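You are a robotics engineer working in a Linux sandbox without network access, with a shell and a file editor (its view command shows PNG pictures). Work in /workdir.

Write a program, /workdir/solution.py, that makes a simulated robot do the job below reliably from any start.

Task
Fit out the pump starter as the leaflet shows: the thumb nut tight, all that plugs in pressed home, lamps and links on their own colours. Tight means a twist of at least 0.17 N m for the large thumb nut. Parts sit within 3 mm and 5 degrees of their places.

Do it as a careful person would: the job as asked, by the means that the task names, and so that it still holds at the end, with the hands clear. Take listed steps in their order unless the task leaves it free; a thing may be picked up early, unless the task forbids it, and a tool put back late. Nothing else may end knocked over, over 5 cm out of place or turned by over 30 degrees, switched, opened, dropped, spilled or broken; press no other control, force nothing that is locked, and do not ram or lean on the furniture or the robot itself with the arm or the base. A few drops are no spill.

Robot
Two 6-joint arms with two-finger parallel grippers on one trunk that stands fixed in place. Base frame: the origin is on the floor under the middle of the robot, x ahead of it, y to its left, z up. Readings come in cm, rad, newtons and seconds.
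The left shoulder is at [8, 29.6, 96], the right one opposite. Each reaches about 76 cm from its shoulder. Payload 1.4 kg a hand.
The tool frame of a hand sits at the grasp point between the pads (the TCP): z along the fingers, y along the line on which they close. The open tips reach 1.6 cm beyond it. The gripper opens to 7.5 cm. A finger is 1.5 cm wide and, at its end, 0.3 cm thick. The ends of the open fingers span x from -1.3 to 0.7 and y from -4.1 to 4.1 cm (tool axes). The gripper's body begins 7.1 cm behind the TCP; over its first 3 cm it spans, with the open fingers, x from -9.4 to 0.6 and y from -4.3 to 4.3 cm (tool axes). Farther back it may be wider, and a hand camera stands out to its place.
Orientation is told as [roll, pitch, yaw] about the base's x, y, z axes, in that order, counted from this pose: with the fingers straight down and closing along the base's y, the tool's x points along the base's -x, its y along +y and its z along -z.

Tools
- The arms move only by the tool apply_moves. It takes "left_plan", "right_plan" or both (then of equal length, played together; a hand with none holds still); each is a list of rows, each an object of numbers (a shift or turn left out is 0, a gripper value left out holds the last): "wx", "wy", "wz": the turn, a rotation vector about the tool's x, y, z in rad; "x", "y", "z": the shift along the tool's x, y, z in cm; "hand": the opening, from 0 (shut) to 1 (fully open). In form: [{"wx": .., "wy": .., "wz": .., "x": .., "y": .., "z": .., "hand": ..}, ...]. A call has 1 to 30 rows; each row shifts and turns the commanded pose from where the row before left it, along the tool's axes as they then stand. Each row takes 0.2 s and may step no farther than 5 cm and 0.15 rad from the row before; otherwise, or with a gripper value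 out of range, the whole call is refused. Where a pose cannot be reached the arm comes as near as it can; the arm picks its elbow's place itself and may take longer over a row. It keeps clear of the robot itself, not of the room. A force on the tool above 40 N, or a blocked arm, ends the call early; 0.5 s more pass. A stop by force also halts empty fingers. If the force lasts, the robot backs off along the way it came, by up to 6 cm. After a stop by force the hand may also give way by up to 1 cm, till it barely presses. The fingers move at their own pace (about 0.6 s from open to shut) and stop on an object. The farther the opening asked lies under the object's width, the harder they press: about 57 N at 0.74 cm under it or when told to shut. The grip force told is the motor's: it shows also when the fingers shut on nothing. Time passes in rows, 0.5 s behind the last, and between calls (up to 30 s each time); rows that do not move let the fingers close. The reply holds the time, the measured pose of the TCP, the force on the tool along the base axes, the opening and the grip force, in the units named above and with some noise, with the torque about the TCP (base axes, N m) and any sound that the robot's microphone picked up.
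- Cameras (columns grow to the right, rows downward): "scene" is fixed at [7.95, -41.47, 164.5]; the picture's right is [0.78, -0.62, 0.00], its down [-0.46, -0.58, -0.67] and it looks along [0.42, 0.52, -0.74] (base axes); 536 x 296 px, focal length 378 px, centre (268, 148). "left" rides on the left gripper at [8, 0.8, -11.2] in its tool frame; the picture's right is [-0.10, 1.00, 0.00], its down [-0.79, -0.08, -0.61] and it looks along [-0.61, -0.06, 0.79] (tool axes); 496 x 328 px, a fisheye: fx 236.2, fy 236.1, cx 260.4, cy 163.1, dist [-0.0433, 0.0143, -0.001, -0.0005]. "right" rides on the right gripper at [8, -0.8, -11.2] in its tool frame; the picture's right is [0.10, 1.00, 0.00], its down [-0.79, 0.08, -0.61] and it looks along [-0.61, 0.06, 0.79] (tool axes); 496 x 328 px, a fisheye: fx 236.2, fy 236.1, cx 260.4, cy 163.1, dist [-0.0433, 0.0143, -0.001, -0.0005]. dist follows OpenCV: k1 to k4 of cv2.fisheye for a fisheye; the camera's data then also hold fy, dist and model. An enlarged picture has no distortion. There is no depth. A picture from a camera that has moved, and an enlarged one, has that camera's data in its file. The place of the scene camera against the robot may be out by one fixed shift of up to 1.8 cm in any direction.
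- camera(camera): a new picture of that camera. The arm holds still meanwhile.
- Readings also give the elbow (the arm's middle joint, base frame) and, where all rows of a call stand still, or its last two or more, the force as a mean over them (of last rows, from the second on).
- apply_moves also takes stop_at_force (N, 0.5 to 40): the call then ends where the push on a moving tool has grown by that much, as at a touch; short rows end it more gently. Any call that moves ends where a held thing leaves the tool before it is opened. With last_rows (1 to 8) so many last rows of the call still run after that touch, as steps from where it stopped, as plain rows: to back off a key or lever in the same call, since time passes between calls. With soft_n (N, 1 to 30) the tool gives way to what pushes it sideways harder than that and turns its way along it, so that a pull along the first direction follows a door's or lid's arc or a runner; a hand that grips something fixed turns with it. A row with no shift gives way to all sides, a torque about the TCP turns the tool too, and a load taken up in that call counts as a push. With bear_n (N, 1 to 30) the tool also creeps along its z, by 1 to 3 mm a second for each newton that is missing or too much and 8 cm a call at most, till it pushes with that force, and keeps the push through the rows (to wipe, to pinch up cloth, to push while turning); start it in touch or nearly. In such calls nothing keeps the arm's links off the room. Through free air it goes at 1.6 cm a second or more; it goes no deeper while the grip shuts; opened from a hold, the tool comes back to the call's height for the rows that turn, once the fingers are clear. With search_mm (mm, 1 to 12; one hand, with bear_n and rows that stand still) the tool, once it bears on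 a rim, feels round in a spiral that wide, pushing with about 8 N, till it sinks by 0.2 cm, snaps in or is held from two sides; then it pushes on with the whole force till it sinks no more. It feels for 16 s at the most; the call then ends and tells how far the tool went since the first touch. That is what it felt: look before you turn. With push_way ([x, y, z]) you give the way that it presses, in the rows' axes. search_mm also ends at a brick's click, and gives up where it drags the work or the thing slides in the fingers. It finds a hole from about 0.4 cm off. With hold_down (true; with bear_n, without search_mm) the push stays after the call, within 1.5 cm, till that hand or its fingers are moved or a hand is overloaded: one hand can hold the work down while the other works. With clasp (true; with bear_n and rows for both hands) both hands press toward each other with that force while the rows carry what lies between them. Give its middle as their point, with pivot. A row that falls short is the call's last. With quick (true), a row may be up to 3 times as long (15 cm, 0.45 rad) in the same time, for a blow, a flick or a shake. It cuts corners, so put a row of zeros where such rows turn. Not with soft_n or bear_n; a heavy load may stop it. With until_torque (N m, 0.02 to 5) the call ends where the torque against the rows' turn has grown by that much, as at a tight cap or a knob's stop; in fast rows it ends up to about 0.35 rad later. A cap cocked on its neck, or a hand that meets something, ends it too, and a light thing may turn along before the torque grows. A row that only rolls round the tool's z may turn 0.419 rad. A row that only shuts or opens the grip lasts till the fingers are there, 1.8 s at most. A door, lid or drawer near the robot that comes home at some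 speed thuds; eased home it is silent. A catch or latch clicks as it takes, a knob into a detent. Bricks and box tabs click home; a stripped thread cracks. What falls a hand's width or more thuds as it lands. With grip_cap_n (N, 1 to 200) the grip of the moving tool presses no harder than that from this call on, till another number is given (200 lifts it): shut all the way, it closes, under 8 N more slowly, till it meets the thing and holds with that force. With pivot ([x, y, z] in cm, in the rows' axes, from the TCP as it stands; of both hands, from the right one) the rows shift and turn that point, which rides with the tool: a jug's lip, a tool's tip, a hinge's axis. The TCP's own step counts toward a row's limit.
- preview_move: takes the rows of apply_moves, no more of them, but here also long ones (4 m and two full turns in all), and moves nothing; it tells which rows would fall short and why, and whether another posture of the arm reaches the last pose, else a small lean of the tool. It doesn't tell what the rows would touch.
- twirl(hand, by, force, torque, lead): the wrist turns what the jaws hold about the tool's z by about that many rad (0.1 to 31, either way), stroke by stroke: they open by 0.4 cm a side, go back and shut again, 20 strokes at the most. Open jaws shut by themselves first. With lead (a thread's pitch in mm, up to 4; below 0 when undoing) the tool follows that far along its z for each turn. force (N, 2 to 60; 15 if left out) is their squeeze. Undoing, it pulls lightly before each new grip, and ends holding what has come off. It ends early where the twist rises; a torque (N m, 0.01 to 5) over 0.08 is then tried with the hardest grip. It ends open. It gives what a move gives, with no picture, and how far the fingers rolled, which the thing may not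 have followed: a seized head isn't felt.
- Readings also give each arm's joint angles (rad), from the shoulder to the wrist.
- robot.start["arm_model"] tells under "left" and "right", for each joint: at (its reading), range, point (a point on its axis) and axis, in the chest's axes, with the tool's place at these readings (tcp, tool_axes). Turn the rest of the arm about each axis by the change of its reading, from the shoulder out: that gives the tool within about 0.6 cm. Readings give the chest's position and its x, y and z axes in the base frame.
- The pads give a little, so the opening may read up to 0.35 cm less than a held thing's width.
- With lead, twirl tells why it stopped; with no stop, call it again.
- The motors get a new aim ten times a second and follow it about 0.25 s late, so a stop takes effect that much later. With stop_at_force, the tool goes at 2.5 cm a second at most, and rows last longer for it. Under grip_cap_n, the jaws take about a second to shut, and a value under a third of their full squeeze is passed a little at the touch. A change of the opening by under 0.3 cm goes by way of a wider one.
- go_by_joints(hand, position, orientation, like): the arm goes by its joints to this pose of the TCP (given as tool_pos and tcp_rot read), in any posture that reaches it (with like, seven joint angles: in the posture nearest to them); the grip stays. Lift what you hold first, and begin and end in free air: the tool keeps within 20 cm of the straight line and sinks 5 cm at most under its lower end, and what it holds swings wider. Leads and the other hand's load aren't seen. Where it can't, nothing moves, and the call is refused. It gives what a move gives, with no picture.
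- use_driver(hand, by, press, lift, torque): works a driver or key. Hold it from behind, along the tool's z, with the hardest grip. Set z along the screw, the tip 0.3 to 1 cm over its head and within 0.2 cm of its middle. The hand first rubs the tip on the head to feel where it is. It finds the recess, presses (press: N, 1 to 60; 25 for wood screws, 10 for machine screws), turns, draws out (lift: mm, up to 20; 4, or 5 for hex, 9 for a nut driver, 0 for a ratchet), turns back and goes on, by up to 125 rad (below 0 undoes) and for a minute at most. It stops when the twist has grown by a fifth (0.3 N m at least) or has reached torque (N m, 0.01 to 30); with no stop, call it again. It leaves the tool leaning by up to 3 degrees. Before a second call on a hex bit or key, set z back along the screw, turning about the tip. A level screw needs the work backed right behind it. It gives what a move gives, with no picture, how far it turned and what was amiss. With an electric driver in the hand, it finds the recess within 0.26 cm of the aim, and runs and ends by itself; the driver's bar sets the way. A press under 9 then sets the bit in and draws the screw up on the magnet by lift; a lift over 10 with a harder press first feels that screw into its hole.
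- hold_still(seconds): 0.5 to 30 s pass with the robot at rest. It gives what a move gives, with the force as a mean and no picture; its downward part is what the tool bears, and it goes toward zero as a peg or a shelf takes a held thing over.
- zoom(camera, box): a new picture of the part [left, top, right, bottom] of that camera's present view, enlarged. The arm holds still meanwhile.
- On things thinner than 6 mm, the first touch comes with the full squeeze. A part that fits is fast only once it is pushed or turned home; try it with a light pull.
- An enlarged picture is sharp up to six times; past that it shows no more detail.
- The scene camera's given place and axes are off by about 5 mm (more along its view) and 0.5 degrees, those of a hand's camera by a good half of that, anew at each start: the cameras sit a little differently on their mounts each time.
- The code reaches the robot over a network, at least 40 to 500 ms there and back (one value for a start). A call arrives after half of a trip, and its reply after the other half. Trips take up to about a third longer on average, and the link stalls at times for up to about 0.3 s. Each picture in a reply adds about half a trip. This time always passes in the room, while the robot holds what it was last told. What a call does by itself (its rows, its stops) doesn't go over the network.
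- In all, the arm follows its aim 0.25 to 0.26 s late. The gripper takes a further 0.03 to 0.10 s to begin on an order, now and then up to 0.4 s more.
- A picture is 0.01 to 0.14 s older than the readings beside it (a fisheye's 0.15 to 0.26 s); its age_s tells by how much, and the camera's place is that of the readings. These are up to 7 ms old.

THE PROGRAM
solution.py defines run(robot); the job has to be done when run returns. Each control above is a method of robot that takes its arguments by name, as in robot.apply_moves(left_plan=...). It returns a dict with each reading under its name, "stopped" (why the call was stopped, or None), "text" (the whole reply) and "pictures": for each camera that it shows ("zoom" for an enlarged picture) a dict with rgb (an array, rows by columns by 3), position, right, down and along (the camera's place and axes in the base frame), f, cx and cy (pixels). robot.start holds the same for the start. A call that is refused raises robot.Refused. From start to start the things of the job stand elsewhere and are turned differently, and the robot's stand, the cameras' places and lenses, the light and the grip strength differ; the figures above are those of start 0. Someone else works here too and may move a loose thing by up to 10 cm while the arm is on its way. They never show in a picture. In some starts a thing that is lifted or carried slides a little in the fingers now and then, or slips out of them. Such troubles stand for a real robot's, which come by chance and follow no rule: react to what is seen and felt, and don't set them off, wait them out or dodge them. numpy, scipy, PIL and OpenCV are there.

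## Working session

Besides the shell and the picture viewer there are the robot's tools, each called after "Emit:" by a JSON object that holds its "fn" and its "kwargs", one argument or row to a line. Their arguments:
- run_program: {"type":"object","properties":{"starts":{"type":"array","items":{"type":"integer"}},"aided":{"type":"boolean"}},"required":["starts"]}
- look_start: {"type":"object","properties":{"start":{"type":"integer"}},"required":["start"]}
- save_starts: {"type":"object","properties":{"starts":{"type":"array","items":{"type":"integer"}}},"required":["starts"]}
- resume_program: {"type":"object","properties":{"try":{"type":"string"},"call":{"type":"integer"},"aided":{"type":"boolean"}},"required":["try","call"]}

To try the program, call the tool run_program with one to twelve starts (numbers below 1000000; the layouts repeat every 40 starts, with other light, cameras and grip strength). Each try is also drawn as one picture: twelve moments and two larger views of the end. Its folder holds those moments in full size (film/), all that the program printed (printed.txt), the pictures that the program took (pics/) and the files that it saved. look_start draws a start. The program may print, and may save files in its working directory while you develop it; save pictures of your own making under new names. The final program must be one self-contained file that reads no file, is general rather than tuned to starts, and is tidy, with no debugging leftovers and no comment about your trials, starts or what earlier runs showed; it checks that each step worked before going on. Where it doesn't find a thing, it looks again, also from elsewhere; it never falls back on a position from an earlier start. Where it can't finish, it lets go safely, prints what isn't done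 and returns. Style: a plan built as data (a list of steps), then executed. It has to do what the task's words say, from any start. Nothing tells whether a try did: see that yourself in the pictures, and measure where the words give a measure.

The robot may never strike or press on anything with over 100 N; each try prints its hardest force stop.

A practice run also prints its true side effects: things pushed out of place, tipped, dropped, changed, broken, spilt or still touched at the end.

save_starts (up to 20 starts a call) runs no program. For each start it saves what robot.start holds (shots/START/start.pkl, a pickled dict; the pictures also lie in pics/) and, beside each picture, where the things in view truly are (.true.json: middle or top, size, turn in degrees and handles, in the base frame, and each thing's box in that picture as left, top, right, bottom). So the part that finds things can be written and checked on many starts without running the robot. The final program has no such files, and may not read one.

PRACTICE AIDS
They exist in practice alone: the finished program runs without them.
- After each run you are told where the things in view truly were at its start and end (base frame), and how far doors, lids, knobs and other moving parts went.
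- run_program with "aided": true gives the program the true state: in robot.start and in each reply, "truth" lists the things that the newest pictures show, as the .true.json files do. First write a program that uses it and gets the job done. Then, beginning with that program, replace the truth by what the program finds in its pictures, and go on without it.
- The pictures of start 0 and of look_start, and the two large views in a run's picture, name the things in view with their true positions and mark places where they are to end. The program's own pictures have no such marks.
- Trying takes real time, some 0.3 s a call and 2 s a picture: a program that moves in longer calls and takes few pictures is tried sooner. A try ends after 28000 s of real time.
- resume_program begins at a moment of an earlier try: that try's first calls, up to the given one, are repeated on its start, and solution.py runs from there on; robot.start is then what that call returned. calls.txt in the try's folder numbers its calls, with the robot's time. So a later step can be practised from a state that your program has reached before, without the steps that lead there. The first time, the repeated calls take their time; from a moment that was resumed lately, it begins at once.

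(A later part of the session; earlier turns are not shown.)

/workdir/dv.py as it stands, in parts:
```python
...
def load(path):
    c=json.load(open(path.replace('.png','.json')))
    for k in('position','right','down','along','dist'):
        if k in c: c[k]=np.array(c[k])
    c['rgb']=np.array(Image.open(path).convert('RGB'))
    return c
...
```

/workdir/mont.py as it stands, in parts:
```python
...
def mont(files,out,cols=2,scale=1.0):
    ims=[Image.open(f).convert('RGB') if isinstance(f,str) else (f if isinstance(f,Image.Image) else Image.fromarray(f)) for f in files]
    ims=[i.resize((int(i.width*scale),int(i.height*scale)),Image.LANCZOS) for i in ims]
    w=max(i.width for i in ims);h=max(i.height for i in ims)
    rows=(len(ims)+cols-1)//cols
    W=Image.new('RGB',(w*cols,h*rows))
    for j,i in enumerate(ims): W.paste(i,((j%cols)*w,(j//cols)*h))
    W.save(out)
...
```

```bash
cd /workdir; cat kin.py devlib.py e3.py V.py dv.py mont.py; cat src/a_mat.py | cut -c1-200 | head -40
```

```text
import numpy as np
from scipy.spatial.transform import Rotation as Rot
def rv(v): return Rot.from_rotvec(v).as_matrix()
def vr(R): return Rot.from_matrix(R).as_rotvec()
def T_(R=None,p=(0,0,0)):
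    T=np.eye(4)
    if R is not None: T[:3,:3]=R
    T[:3,3]=p
    return T
inv=np.linalg.inv
DOWN=np.diag([-1.,1,-1])
def tool_rot(yaw,pitch,roll=0.):
    return rv([0,0,yaw])@rv([roll,0,0])@rv([0,-pitch,0])@DOWN
def read_pose(r,h):
    return T_(Rot.from_euler('xyz',r[h+'_tcp_rot']).as_matrix()@DOWN,r[h+'_tool_pos'])
J=[0,1,3,4,5,6]
class Arm:
    def __init__(s,start,h):
        m=start['arm_model'][h]; c=np.array(start['chest position'])
        s.at=np.array(m['at'])[J]; s.rng=np.array(m['range'])[J]
        s.pt=np.array(m['point'])[J]+c; s.ax=np.array(m['axis'])[J]; s.ax/=np.linalg.norm(s.ax,axis=1)[:,None]
        U,_,V=np.linalg.svd(np.array(m['tool_axes']).T)
        s.T0=T_(U@V,np.array(m['tcp'])+c)
        s.K=[np.array([[0,-a[2],a[1]],[a[2],0,-a[0]],[-a[1],a[0],0]]) for a in s.ax]
    def fk(s,q,jac=False):
        T=np.eye(4);A=[];P=[]
        for i in range(6):
            A.append(T[:3,:3]@s.ax[i]);P.append(T[:3,:3]@s.pt[i]+T[:3,3])
            d=q[i]-s.at[i];K=s.K[i]
            R=np.eye(3)+np.sin(d)*K+(1-np.cos(d))*K@K
            T=T@T_(R,s.pt[i]-R@s.pt[i])
        T=T@s.T0
        if not jac: return T
        A=np.array(A);P=np.array(P)
        return T,np.vstack([np.cross(A,T[:3,3]-P).T,A.T]),P
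    def ik(s,T,q=None):
        q=np.array(s.at if q is None else q,float)
        for it in range(60):
            F,Jm,_=s.fk(q,True)
            e=np.r_[T[:3,3]-F[:3,3],20*vr(T[:3,:3]@F[:3,:3].T)]
            if np.linalg.norm(e)<2e-3: return q
            Jm[3:]*=20
            d=np.linalg.solve(Jm.T@Jm+0.3*np.eye(6),Jm.T@e)
            q=np.clip(q+d/max(1,np.abs(d).max()/0.4),s.rng[:,0],s.rng[:,1])
        return None
import pickle, time
class Log:
    def __init__(s,robot):
        s.tag=None; s.r=robot; s.start=robot.start; s.Refused=robot.Refused; s.log=[('start',{},s.slim(robot.start))]
    def slim(s,r):
        d={k:v for k,v in r.items() if k not in('pictures',)}
        d['pictures']={c:{k:v for k,v in p.items() if k!='rgb'} for c,p in r.get('pictures',{}).items()}
        d['tag']=getattr(s,'tag',None)
        return d
    def __getattr__(s,n):
        def f(**k):
            r=getattr(s.r,n)(**k); s.log.append((n,k,s.slim(r))); return r
        return f
    def save(s): pickle.dump(s.log,open('log.pkl','wb'))
class Mover:
    def __init__(s,robot):
        s.r=robot; s.last=robot.start; s.arm={h:Arm(robot.start,h) for h in('left','right')}
        s.cmd={h:read_pose(robot.start,h) for h in('left','right')}
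    def rows(s,h,T,step=3.,rstep=0.1,hand=None):
        C=s.cmd[h]; w=vr(C[:3,:3].T@T[:3,:3]); d=T[:3,3]-C[:3,3]
        n=int(max(1,np.ceil(np.linalg.norm(d)/step),np.ceil(np.linalg.norm(w)/rstep)))
        out=[];R=C[:3,:3]
        for i in range(n):
            l=R.T@d/n; R=R@rv(w/n)
            o=dict(x=l[0],y=l[1],z=l[2],wx=w[0]/n,wy=w[1]/n,wz=w[2]/n)
            if hand is not None:o['hand']=hand
            out.append({k:float(v) for k,v in o.items()})
        return out
    def go(s,h,T,step=3.,rstep=0.1,hand=None,still=0,**k):
        q=s.arm[h].ik(T)
        if q is None or q[2]<0.33: print('UNREACHABLE',h,T[:3,3]); return None
        rows=s.rows(h,T,step,rstep,hand)+[{'x':0.}]*still
        for i in range(0,len(rows),30):
            s.last=s.r.apply_moves(**{h+'_plan':rows[i:i+30]},**k)
        s.cmd[h]=T.copy()
        return s.last
    def err(s,h):
        M=read_pose(s.last,h);C=s.cmd[h]
        return (M[:3,3]-C[:3,3]).round(2),np.degrees(vr(M[:3,:3]@C[:3,:3].T)).round(2)

def fish(c,P):
    d=np.asarray(P,float)-c['position'];x,y,z=d@c['right'],d@c['down'],d@c['along']
    if 'dist' not in c: return np.array([c['cx']+c['f']*x/z,c['cy']+c['f']*y/z])
    r=np.hypot(x,y);t=np.arctan2(r,z);k=c['dist']
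    td=t*(1+k[0]*t**2+k[1]*t**4+k[2]*t**6+k[3]*t**8)
    return np.array([c['cx']+c['f']*td*x/r,c['cy']+c['fy']*td*y/r])
def view_pose(P,az,el,dist,off=15):
    az,el,off=np.radians([az,el,off])
    R=tool_rot(az,np.pi/2-el+off-np.radians(37.6))
    cam=np.array(P)-dist*np.array([np.cos(az)*np.cos(el),np.sin(az)*np.cos(el),-np.sin(el)])
    return T_(R,cam-R@[8,0,-11.2])
def zoom_at(robot,h,c,P,half):
    u,v=fish(c,P);H,W=c['rgb'].shape[:2]
    u=np.clip(u,half,W-half);v=np.clip(v,half,H-half)
    return robot.zoom(camera=h,box=[int(u-half),int(v-half),int(u+half),int(v+half)])
def run(robot):
    robot=Log(robot); m=Mover(robot); d=np.radians
    def shot(h,box,tag):
        robot.tag=(tag,h,m.cmd[h].copy()); robot.zoom(camera=h,box=box); robot.tag=None
    try:
        S={'left':T_(tool_rot(0,d(22)),(34,20,108)),'right':T_(tool_rot(0,d(22)),(34,-22,108))}
        m.go('right',S['right']);m.go('left',S['left'])
        for h,o in(('left','right'),('right','left')):
            if h=='right':
                m.go('left',T_(tool_rot(0,d(10)),(34,30,102)))
                m.go('right',T_(tool_rot(0,d(22)),(34,-6,108)),still=2)
            shot(h,[140,0,380,240],'survey')
            y=1 if h=='left' else -1
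            m.go(h,T_(tool_rot(d(-y*10),d(-12)),(42,9+y*4,92)),still=2)
            shot(h,[160,70,360,270],'fingers')
            m.go(h,m.cmd[h],hand=.3,still=4)
            shot(h,[200,115,320,235],'fingers')
            poses=[((50,9,88),0,30),((62,14,87),-14,40),((63,2,86),0,52),((56,8,83),-30,40),((54,8,86),25,40)] if h=='left' else [((50,3,88),10,32),((57,4,84),35,45),((54,8,84),0,52)]
            for p,yw,t in poses:
                m.go(h,T_(tool_rot(d(yw),d(t)),p),still=2,hand=1)
                shot(h,[150,0,370,220],'board')
            if h=='left':
                m.go(h,T_(tool_rot(d(0),d(30)),(46,20,92)))
                m.go(h,T_(tool_rot(d(0),d(30)),(46,28,88)),still=2);shot(h,[150,0,370,220],'tray')
                m.go(h,T_(tool_rot(d(0),d(42)),(56,30,90)),still=2);shot(h,[150,0,370,220],'tray')
            else:
                m.go(h,T_(tool_rot(d(10),d(40)),(56,-14,86)),still=2);shot(h,[150,0,370,220],'tray')
                m.go(h,T_(tool_rot(d(10),d(30)),(41,-14,87)),still=2);shot(h,[150,0,370,220],'tray')
    finally: robot.save()
for _f in ['src/a_geom.py','src/b_solid.py','src/a_mat.py','src/d_vision.py','models.py']: exec(compile(open('/workdir/'+_f).read(),_f,'exec'))
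from dv import *
np.set_printoptions(suppress=True,precision=3,linewidth=160)
import json,numpy as np,cv2,glob,pickle
from PIL import Image
from mont import mont
def load(path):
    c=json.load(open(path.replace('.png','.json')))
    for k in('position','right','down','along','dist'):
        if k in c: c[k]=np.array(c[k])
    c['rgb']=np.array(Image.open(path).convert('RGB'))
    return c
def pic(run,n): return load(glob.glob(f'runs/{run:03d}_*/pics/{n:03d}_*.png')[0])
def rectify(c,O,U,V,ur,vr_,s,grid=1):
    a,b=np.meshgrid(np.arange(ur[0],ur[1],s),np.arange(vr_[0],vr_[1],s))
    P=np.array(O)+a[...,None]*np.array(U)+b[...,None]*np.array(V)-c['position']
    z=P@c['along'];u=P@c['right']/z*c['f']+c['cx']-.5;v=P@c['down']/z*c['f']+c['cy']-.5
    im=cv2.remap(c['rgb'],u.astype('f4'),v.astype('f4'),cv2.INTER_CUBIC)
    ov=im.copy()
    for g in np.arange(np.ceil(ur[0]),ur[1],grid):
        x=int(round((g-ur[0])/s));cv2.line(ov,(x,0),(x,9999),(0,255,255),1);cv2.putText(im,'%g'%g,(x+2,12),0,.4,(255,255,0))
    for g in np.arange(np.ceil(vr_[0]),vr_[1],grid):
        y=int(round((g-vr_[0])/s));cv2.line(ov,(0,y),(9999,y),(0,255,255),1);cv2.putText(im,'%g'%g,(0,y-2),0,.4,(255,255,0))
    return cv2.addWeighted(im,.75,ov,.25,0)
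import sys
from PIL import Image
def mont(files,out,cols=2,scale=1.0):
    ims=[Image.open(f).convert('RGB') if isinstance(f,str) else (f if isinstance(f,Image.Image) else Image.fromarray(f)) for f in files]
    ims=[i.resize((int(i.width*scale),int(i.height*scale)),Image.LANCZOS) for i in ims]
    w=max(i.width for i in ims);h=max(i.height for i in ims)
    rows=(len(ims)+cols-1)//cols
    W=Image.new('RGB',(w*cols,h*rows))
    for j,i in enumerate(ims): W.paste(i,((j%cols)*w,(j//cols)*h))
    W.save(out)
if __name__=='__main__':
    mont(sys.argv[4:],sys.argv[1],int(sys.argv[2]),float(sys.argv[3]))
# ---------------------------------------------------------------- materials

MATERIALS = RED, YELLOW, GREEN, BLUE, ORANGE, BLACK, WHITE, PLATE, WOOD, BRASS, STEEL, TABLE = range(12)
SHINY = -2
LOOK_ALIKE = {WHITE: [WHITE, STEEL], STEEL: [WHITE, STEEL]}
TABLE_RGB = np.array([160.0, 148.0, 120.0])
# Each material's shades once the table is balanced to TABLE_RGB: a share, the mean of colour_features
# and the upper triangle of a whitening matrix.
SHADES = {
    RED: [(0.1, 1.31, -0.20, 3.69, 3.7, -4.5, 4.2, 11.4, 2.2, 4.3),
          (0.9, 1.11, -0.08, 4.15, 8.9, 2.9, 0.4, 20.5, -4.2, 3.6)],
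    YELLOW: [(0.1, 0.25, -1.55, 4.22, 13.7, 13.7, 13.6, 4.2, -1.5, 4.2),
             (0.9, 0.18, -1.24, 4.64, 28.4, 7.5, 5.6, 7.2, -1.1, 3.6)],
    GREEN: [(0.1, -0.55, -0.71, 3.78, 3.9, -4.1, -3.9, 13.6, -3.5, 4.0),
            (0.9, -0.59, -0.55, 4.28, 18.6, -9.6, -7.3, 20.7, 8.6, 3.5)],
    BLUE: [(0.1, -0.57, 0.86, 3.34, 8.0, -0.2, -0.1, 8.4, 9.1, 5.0),
           (1.0, -0.43, 0.51, 4.34, 15.7, 9.0, -3.1, 26.6, -2.7, 3.7)],
    ORANGE: [(0.2, 0.66, -0.93, 4.20, 8.1, 20.5, -1.6, 10.3, -2.1, 4.8),
             (0.8, 0.62, -0.76, 4.47, 29.6, 14.8, -1.9, 13.8, -3.9, 4.7)],
    BLACK: [(0.8, -0.03, -0.01, 3.63, 18.4, 3.5, -8.2, 26.1, 2.5, 3.0),
            (0.2, 0.04, -0.08, 3.79, 19.2, 11.2, 6.2, 15.5, -3.3, 4.2)],
    WHITE: [(0.1, 0.13, -0.15, 4.79, 14.5, 11.0, -0.8, 21.9, -4.8, 4.8),
            (1.0, 0.03, -0.07, 5.25, 29.2, 6.0, 2.8, 24.3, -4.8, 3.4)],
    PLATE: [(0.1, 0.01, -0.00, 4.26, 24.1, -8.2, 6.8, 25.3, -0.2, 6.0),
            (1.0, -0.08, -0.02, 4.79, 33.3, 3.8, 3.3, 28.7, 0.6, 4.0)],
    WOOD: [(0.1, 0.25, -0.41, 4.26, 28.1, 4.0, -3.5, 21.4, -3.9, 3.7),
           (1.0, 0.24, -0.40, 4.74, 32.4, -1.0, 8.2, 26.8, 2.5, 3.9)],
    BRASS: [(0.4, 0.32, -1.02, 4.15, 25.1, 8.1, 11.8, 12.0, -0.1, 4.2),
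            (0.6, 0.25, -0.80, 4.51, 27.2, 18.1, 3.8, 11.9, -2.8, 5.5)],
    STEEL: [(0.1, 0.08, -0.13, 4.59, 25.2, 17.0, -2.6, 23.7, 2.1, 3.0),
            (0.9, 0.03, -0.06, 5.14, 33.3, 8.8, 2.1, 28.8, -4.1, 5.2)],
    TABLE: [(0.1, 0.07, -0.19, 4.03, 28.8, 6.9, -0.7, 26.0, -3.5, 3.0),
            (1.0, 0.07, -0.19, 4.89, 34.8, 5.4, -0.6, 29.9, 2.6, 3.9)],
}
```

```bash
cd /workdir; ls runs/006_start1 runs/006_start1/pics; python3 mont.py v/a.png 4 0.8 $(ls runs/006_start1/pics/*_zoom.png | head -16)
```

```text
runs/006_start1:
calls.txt
film
film.png
log.pkl
pics
printed.txt
solution.py

runs/006_start1/pics:
000_left.json
000_left.png
000_right.json
000_right.png
000_scene.json
000_scene.png
003_zoom.json
003_zoom.png
004_zoom.json
004_zoom.png
007_zoom.json
007_zoom.png
009_zoom.json
009_zoom.png
012_zoom.json
012_zoom.png
014_zoom.json
014_zoom.png
016_zoom.json
016_zoom.png
019_zoom.json
019_zoom.png
023_zoom.json
023_zoom.png
025_zoom.json
025_zoom.png
029_zoom.json
029_zoom.png
030_zoom.json
030_zoom.png
032_zoom.json
032_zoom.png
035_zoom.json
035_zoom.png
038_zoom.json
038_zoom.png
040_zoom.json
040_zoom.png
043_zoom.json
043_zoom.png
045_zoom.json
045_zoom.png
```

View /workdir/v/a.png

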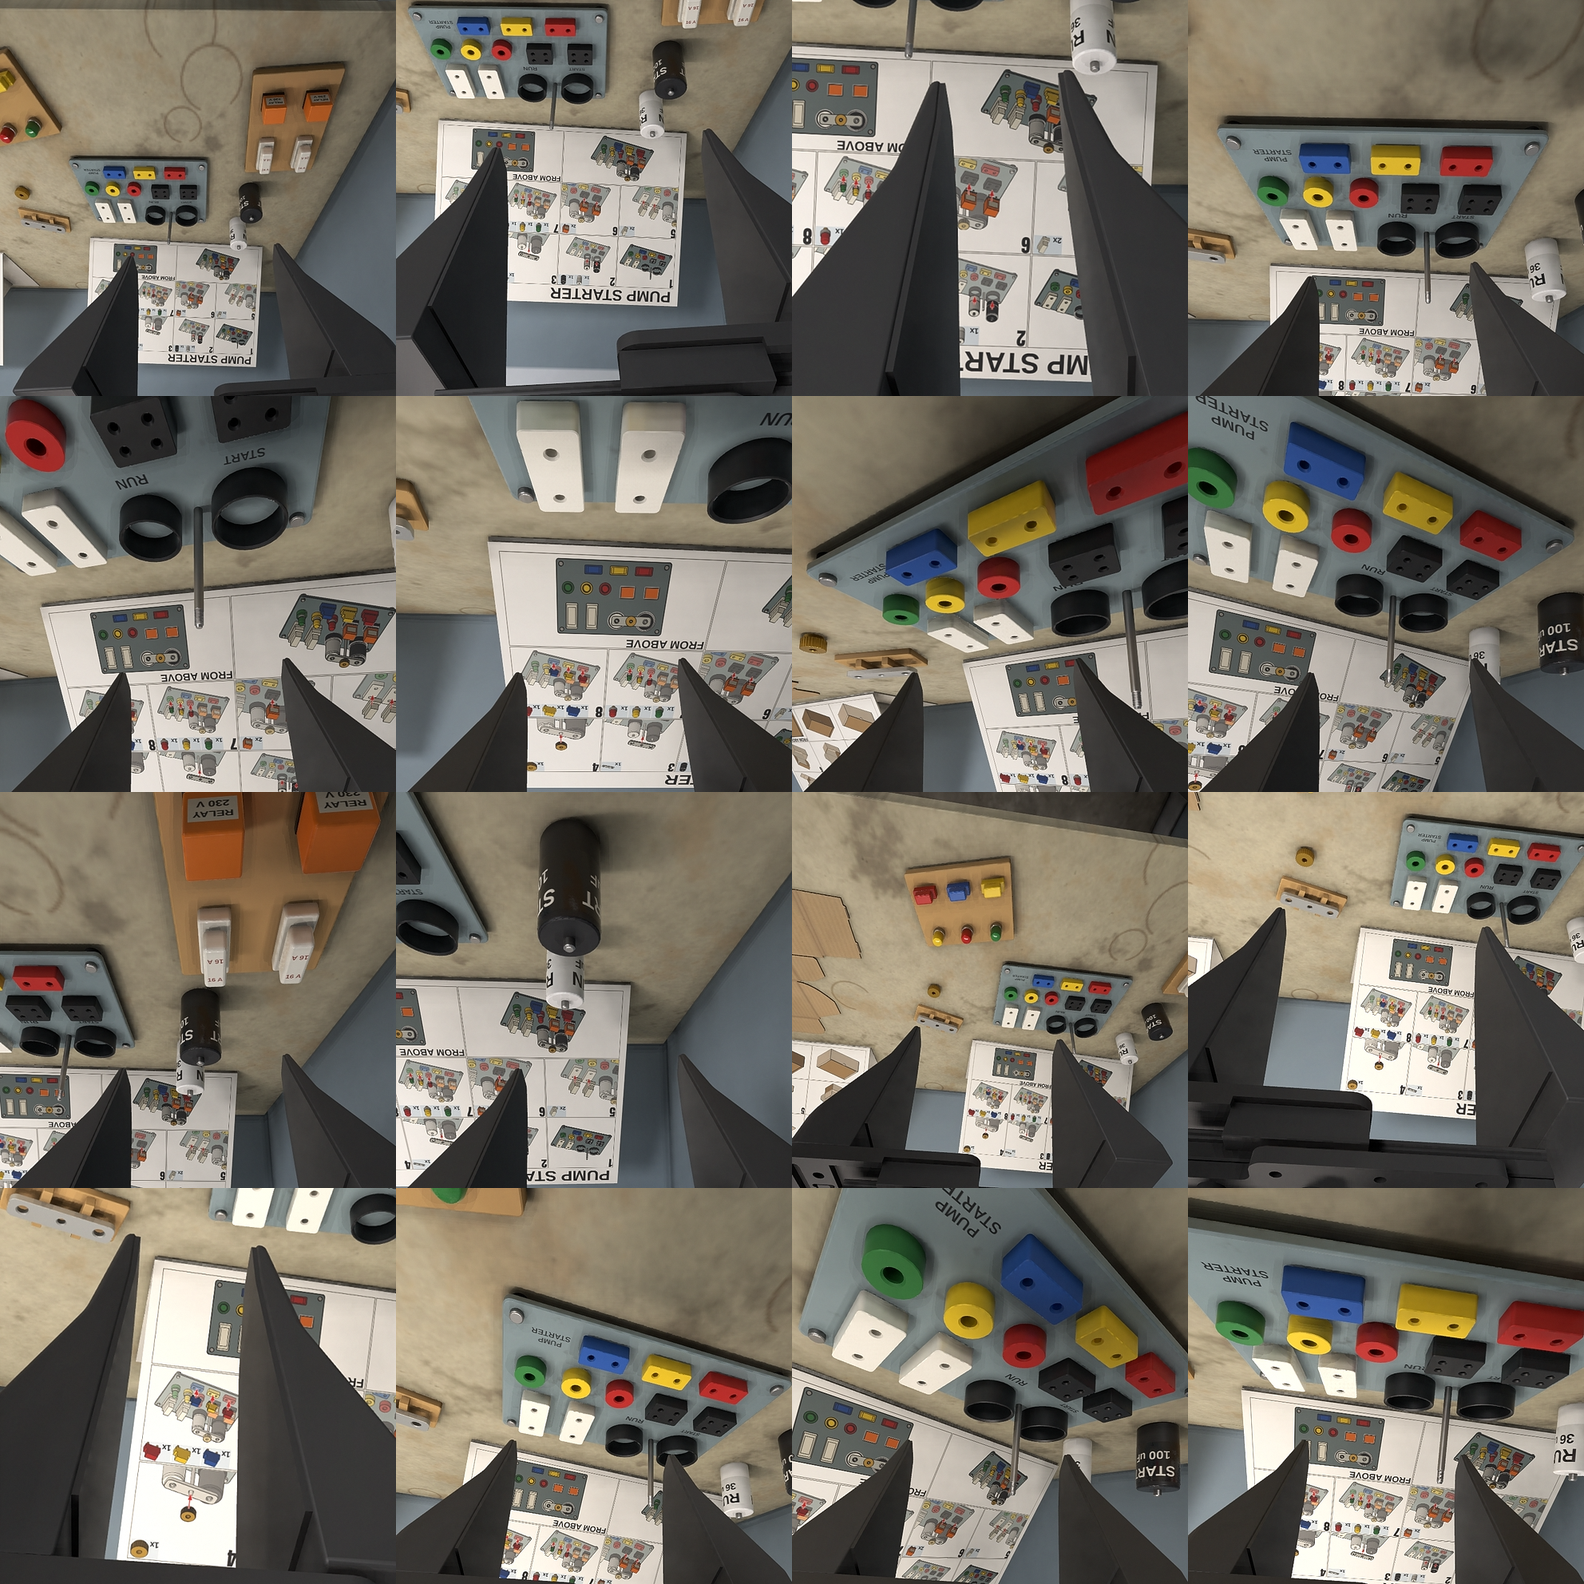

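View /workdir/start0/pics/000_scene.png

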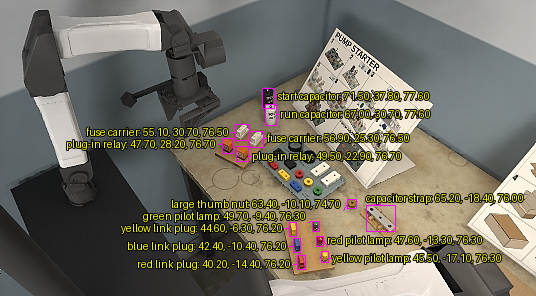

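```bash
cd /workdir; cat fingfit.py; ls runs/004_start0/pics/*.png runs/005_start0/pics/*.png | wc -l; python3 - <<'E'
from V import *
a=load('runs/006_start1/pics/009_zoom.json'.replace('.json','.png'))['rgb']
b=load('runs/006_start1/pics/032_zoom.png')['rgb']
mont([a[60:330,60:460],b[20:290,60:460]],'v/a.png',1,3)
fs=sorted(glob.glob('runs/004_start0/pics/*zoom.png')+glob.glob('runs/005_start0/pics/*zoom.png'))
print(fs)
mont(fs,'v/b.png',6,0.5)
E
```

```text
from bundle import *
p=dict(P0);p.update(json.load(open('dims.json')))
views={}
for d in sorted(glob.glob('runs/006*')):
  st=pickle.load(open(d+'/log.pkl','rb'))[0][2]
  for v in run_views(d):
    if v['tag'][0] in('fingers','tray','survey'): v['M']=inv(read_pose(st,v['hand']))@cam_of(st['pictures'][v['hand']]);views.setdefault((v['start'],v['hand']),[]).append(v)
free=['gz','gxf','gxb','gt','gzk','gtk','gtb','gxfb','gsl','gb','gy'];n=len(free)
C={k:mount(k[1]) for k in views};PC={v['file']:Picture(load(v['file'])) for vs in views.values() for v in vs}
for it,stride in enumerate([6,4,4,3,2,2,1,1,1,1]):
    H=np.eye(n)*30.;g=np.zeros(n);back=[];tot=[]
    D=derivs(lambda p:m_fingers(p,3),p,free)
    for k,vs in views.items():
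        Js=[];rs=[];ws=[]
        for v in vs:
            pc=PC[v['file']];b=m_fingers(p,v['read'][k[1]+'_width']);T=inv(C[k]);e=visible_edges(pc,b,T,[])
            e=Edges(*(f[e.points[:,2]>-3.5] for f in e))
            pts,px,nr=project_edges(pc,e,T);d,w=find_edges(pc,px,nr,e.colours,stride);sl=pixel_slopes(pc,e,T)
            sc=sl[:,:3]@T[:3,:3].T
            Js.append(np.c_[dim_slopes(e,sl,D,n),-sc,-np.cross(pts,sc)]);rs.append(d);ws.append(w/(1+(d/(1.5*stride))**2)**2)
        J=np.concatenate(Js);r=np.concatenate(rs);w=np.concatenate(ws);tot.append(np.median(np.abs(r)))
        A=J.T@(J*w[:,None]);b_=J.T@(w*r);pw=np.array([1/.1**2]*3+[1/.004**2]*3)*5;A[n:,n:]+=np.diag(pw);b_[n:]+=pw*six_of(inv(C[k])@mount(k[1]));Ci=inv(A[n:,n:])
        H+=A[:n,:n]-A[:n,n:]@Ci@A[n:,:n];g+=b_[:n]-A[:n,n:]@Ci@b_[n:];back.append((k,Ci,A[n:,:n],b_[n:]))
    x=np.linalg.solve(H,g)
    for j,k in enumerate(free): p[k]+=float(np.clip(x[j],-.3,.3))
    p['gb']=np.clip(p['gb'],.02,.12)
    for k,Ci,A,b_ in back: C[k]=C[k]@nudge(Ci@(b_-A@x))
print(np.mean(tot),' '.join('%s=%.3f'%(k,p[k]) for k in free))
for k in list(views)[:8]:
    tcp=lambda M:carry(inv(M),[0,0,1])-carry(inv(mount(k[1])),[0,0,1])
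    print(k,'fit',tcp(C[k]).round(2),'given',tcp(views[k][0]['M']).round(2))
json.dump(p,open('dims.json','w'))
mont([overlay(PC[v['file']],[(m_fingers(p,v['read'][k[1]+'_width']),inv(C[k]))]) for k in [(1,'left'),(2,'right')] for v in views[k][1:3]],'v/a.png',4,.8)
88
['runs/004_start0/pics/007_zoom.png', 'runs/004_start0/pics/010_zoom.png', 'runs/004_start0/pics/013_zoom.png', 'runs/004_start0/pics/017_zoom.png', 'runs/004_start0/pics/020_zoom.png', 'runs/004_start0/pics/024_zoom.png', 'runs/004_start0/pics/027_zoom.png', 'runs/004_start0/pics/029_zoom.png', 'runs/004_start0/pics/035_zoom.png', 'runs/004_start0/pics/038_zoom.png', 'runs/004_start0/pics/040_zoom.png', 'runs/004_start0/pics/044_zoom.png', 'runs/005_start0/pics/005_zoom.png', 'runs/005_start0/pics/006_zoom.png', 'runs/005_start0/pics/007_zoom.png', 'runs/005_start0/pics/008_zoom.png', 'runs/005_start0/pics/009_zoom.png', 'runs/005_start0/pics/013_zoom.png', 'runs/005_start0/pics/016_zoom.png', 'runs/005_start0/pics/017_zoom.png', 'runs/005_start0/pics/018_zoom.png', 'runs/005_start0/pics/019_zoom.png', 'runs/005_start0/pics/020_zoom.png', 'runs/005_start0/pics/024_zoom.png', 'runs/005_start0/pics/025_zoom.png', 'runs/005_start0/pics/026_zoom.png', 'runs/005_start0/pics/029_zoom.png', 'runs/005_start0/pics/031_zoom.png', 'runs/005_start0/pics/032_zoom.png', 'runs/005_start0/pics/035_zoom.png', 'runs/005_start0/pics/036_zoom.png', 'runs/005_start0/pics/037_zoom.png', 'runs/005_start0/pics/042_zoom.png', 'runs/005_start0/pics/046_zoom.png', 'runs/005_start0/pics/052_zoom.png', 'runs/005_start0/pics/053_zoom.png', 'runs/005_start0/pics/054_zoom.png', 'runs/005_start0/pics/058_zoom.png', 'runs/005_start0/pics/059_zoom.png', 'runs/005_start0/pics/060_zoom.png', 'runs/005_start0/pics/064_zoom.png', 'runs/005_start0/pics/065_zoom.png',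 'runs/005_start0/pics/066_zoom.png', 'runs/005_start0/pics/069_zoom.png', 'runs/005_start0/pics/070_zoom.png', 'runs/005_start0/pics/074_zoom.png', 'runs/005_start0/pics/075_zoom.png', 'runs/005_start0/pics/078_zoom.png', 'runs/005_start0/pics/079_zoom.png', 'runs/005_start0/pics/084_zoom.png', 'runs/005_start0/pics/085_zoom.png', 'runs/005_start0/pics/089_zoom.png', 'runs/005_start0/pics/090_zoom.png']
```

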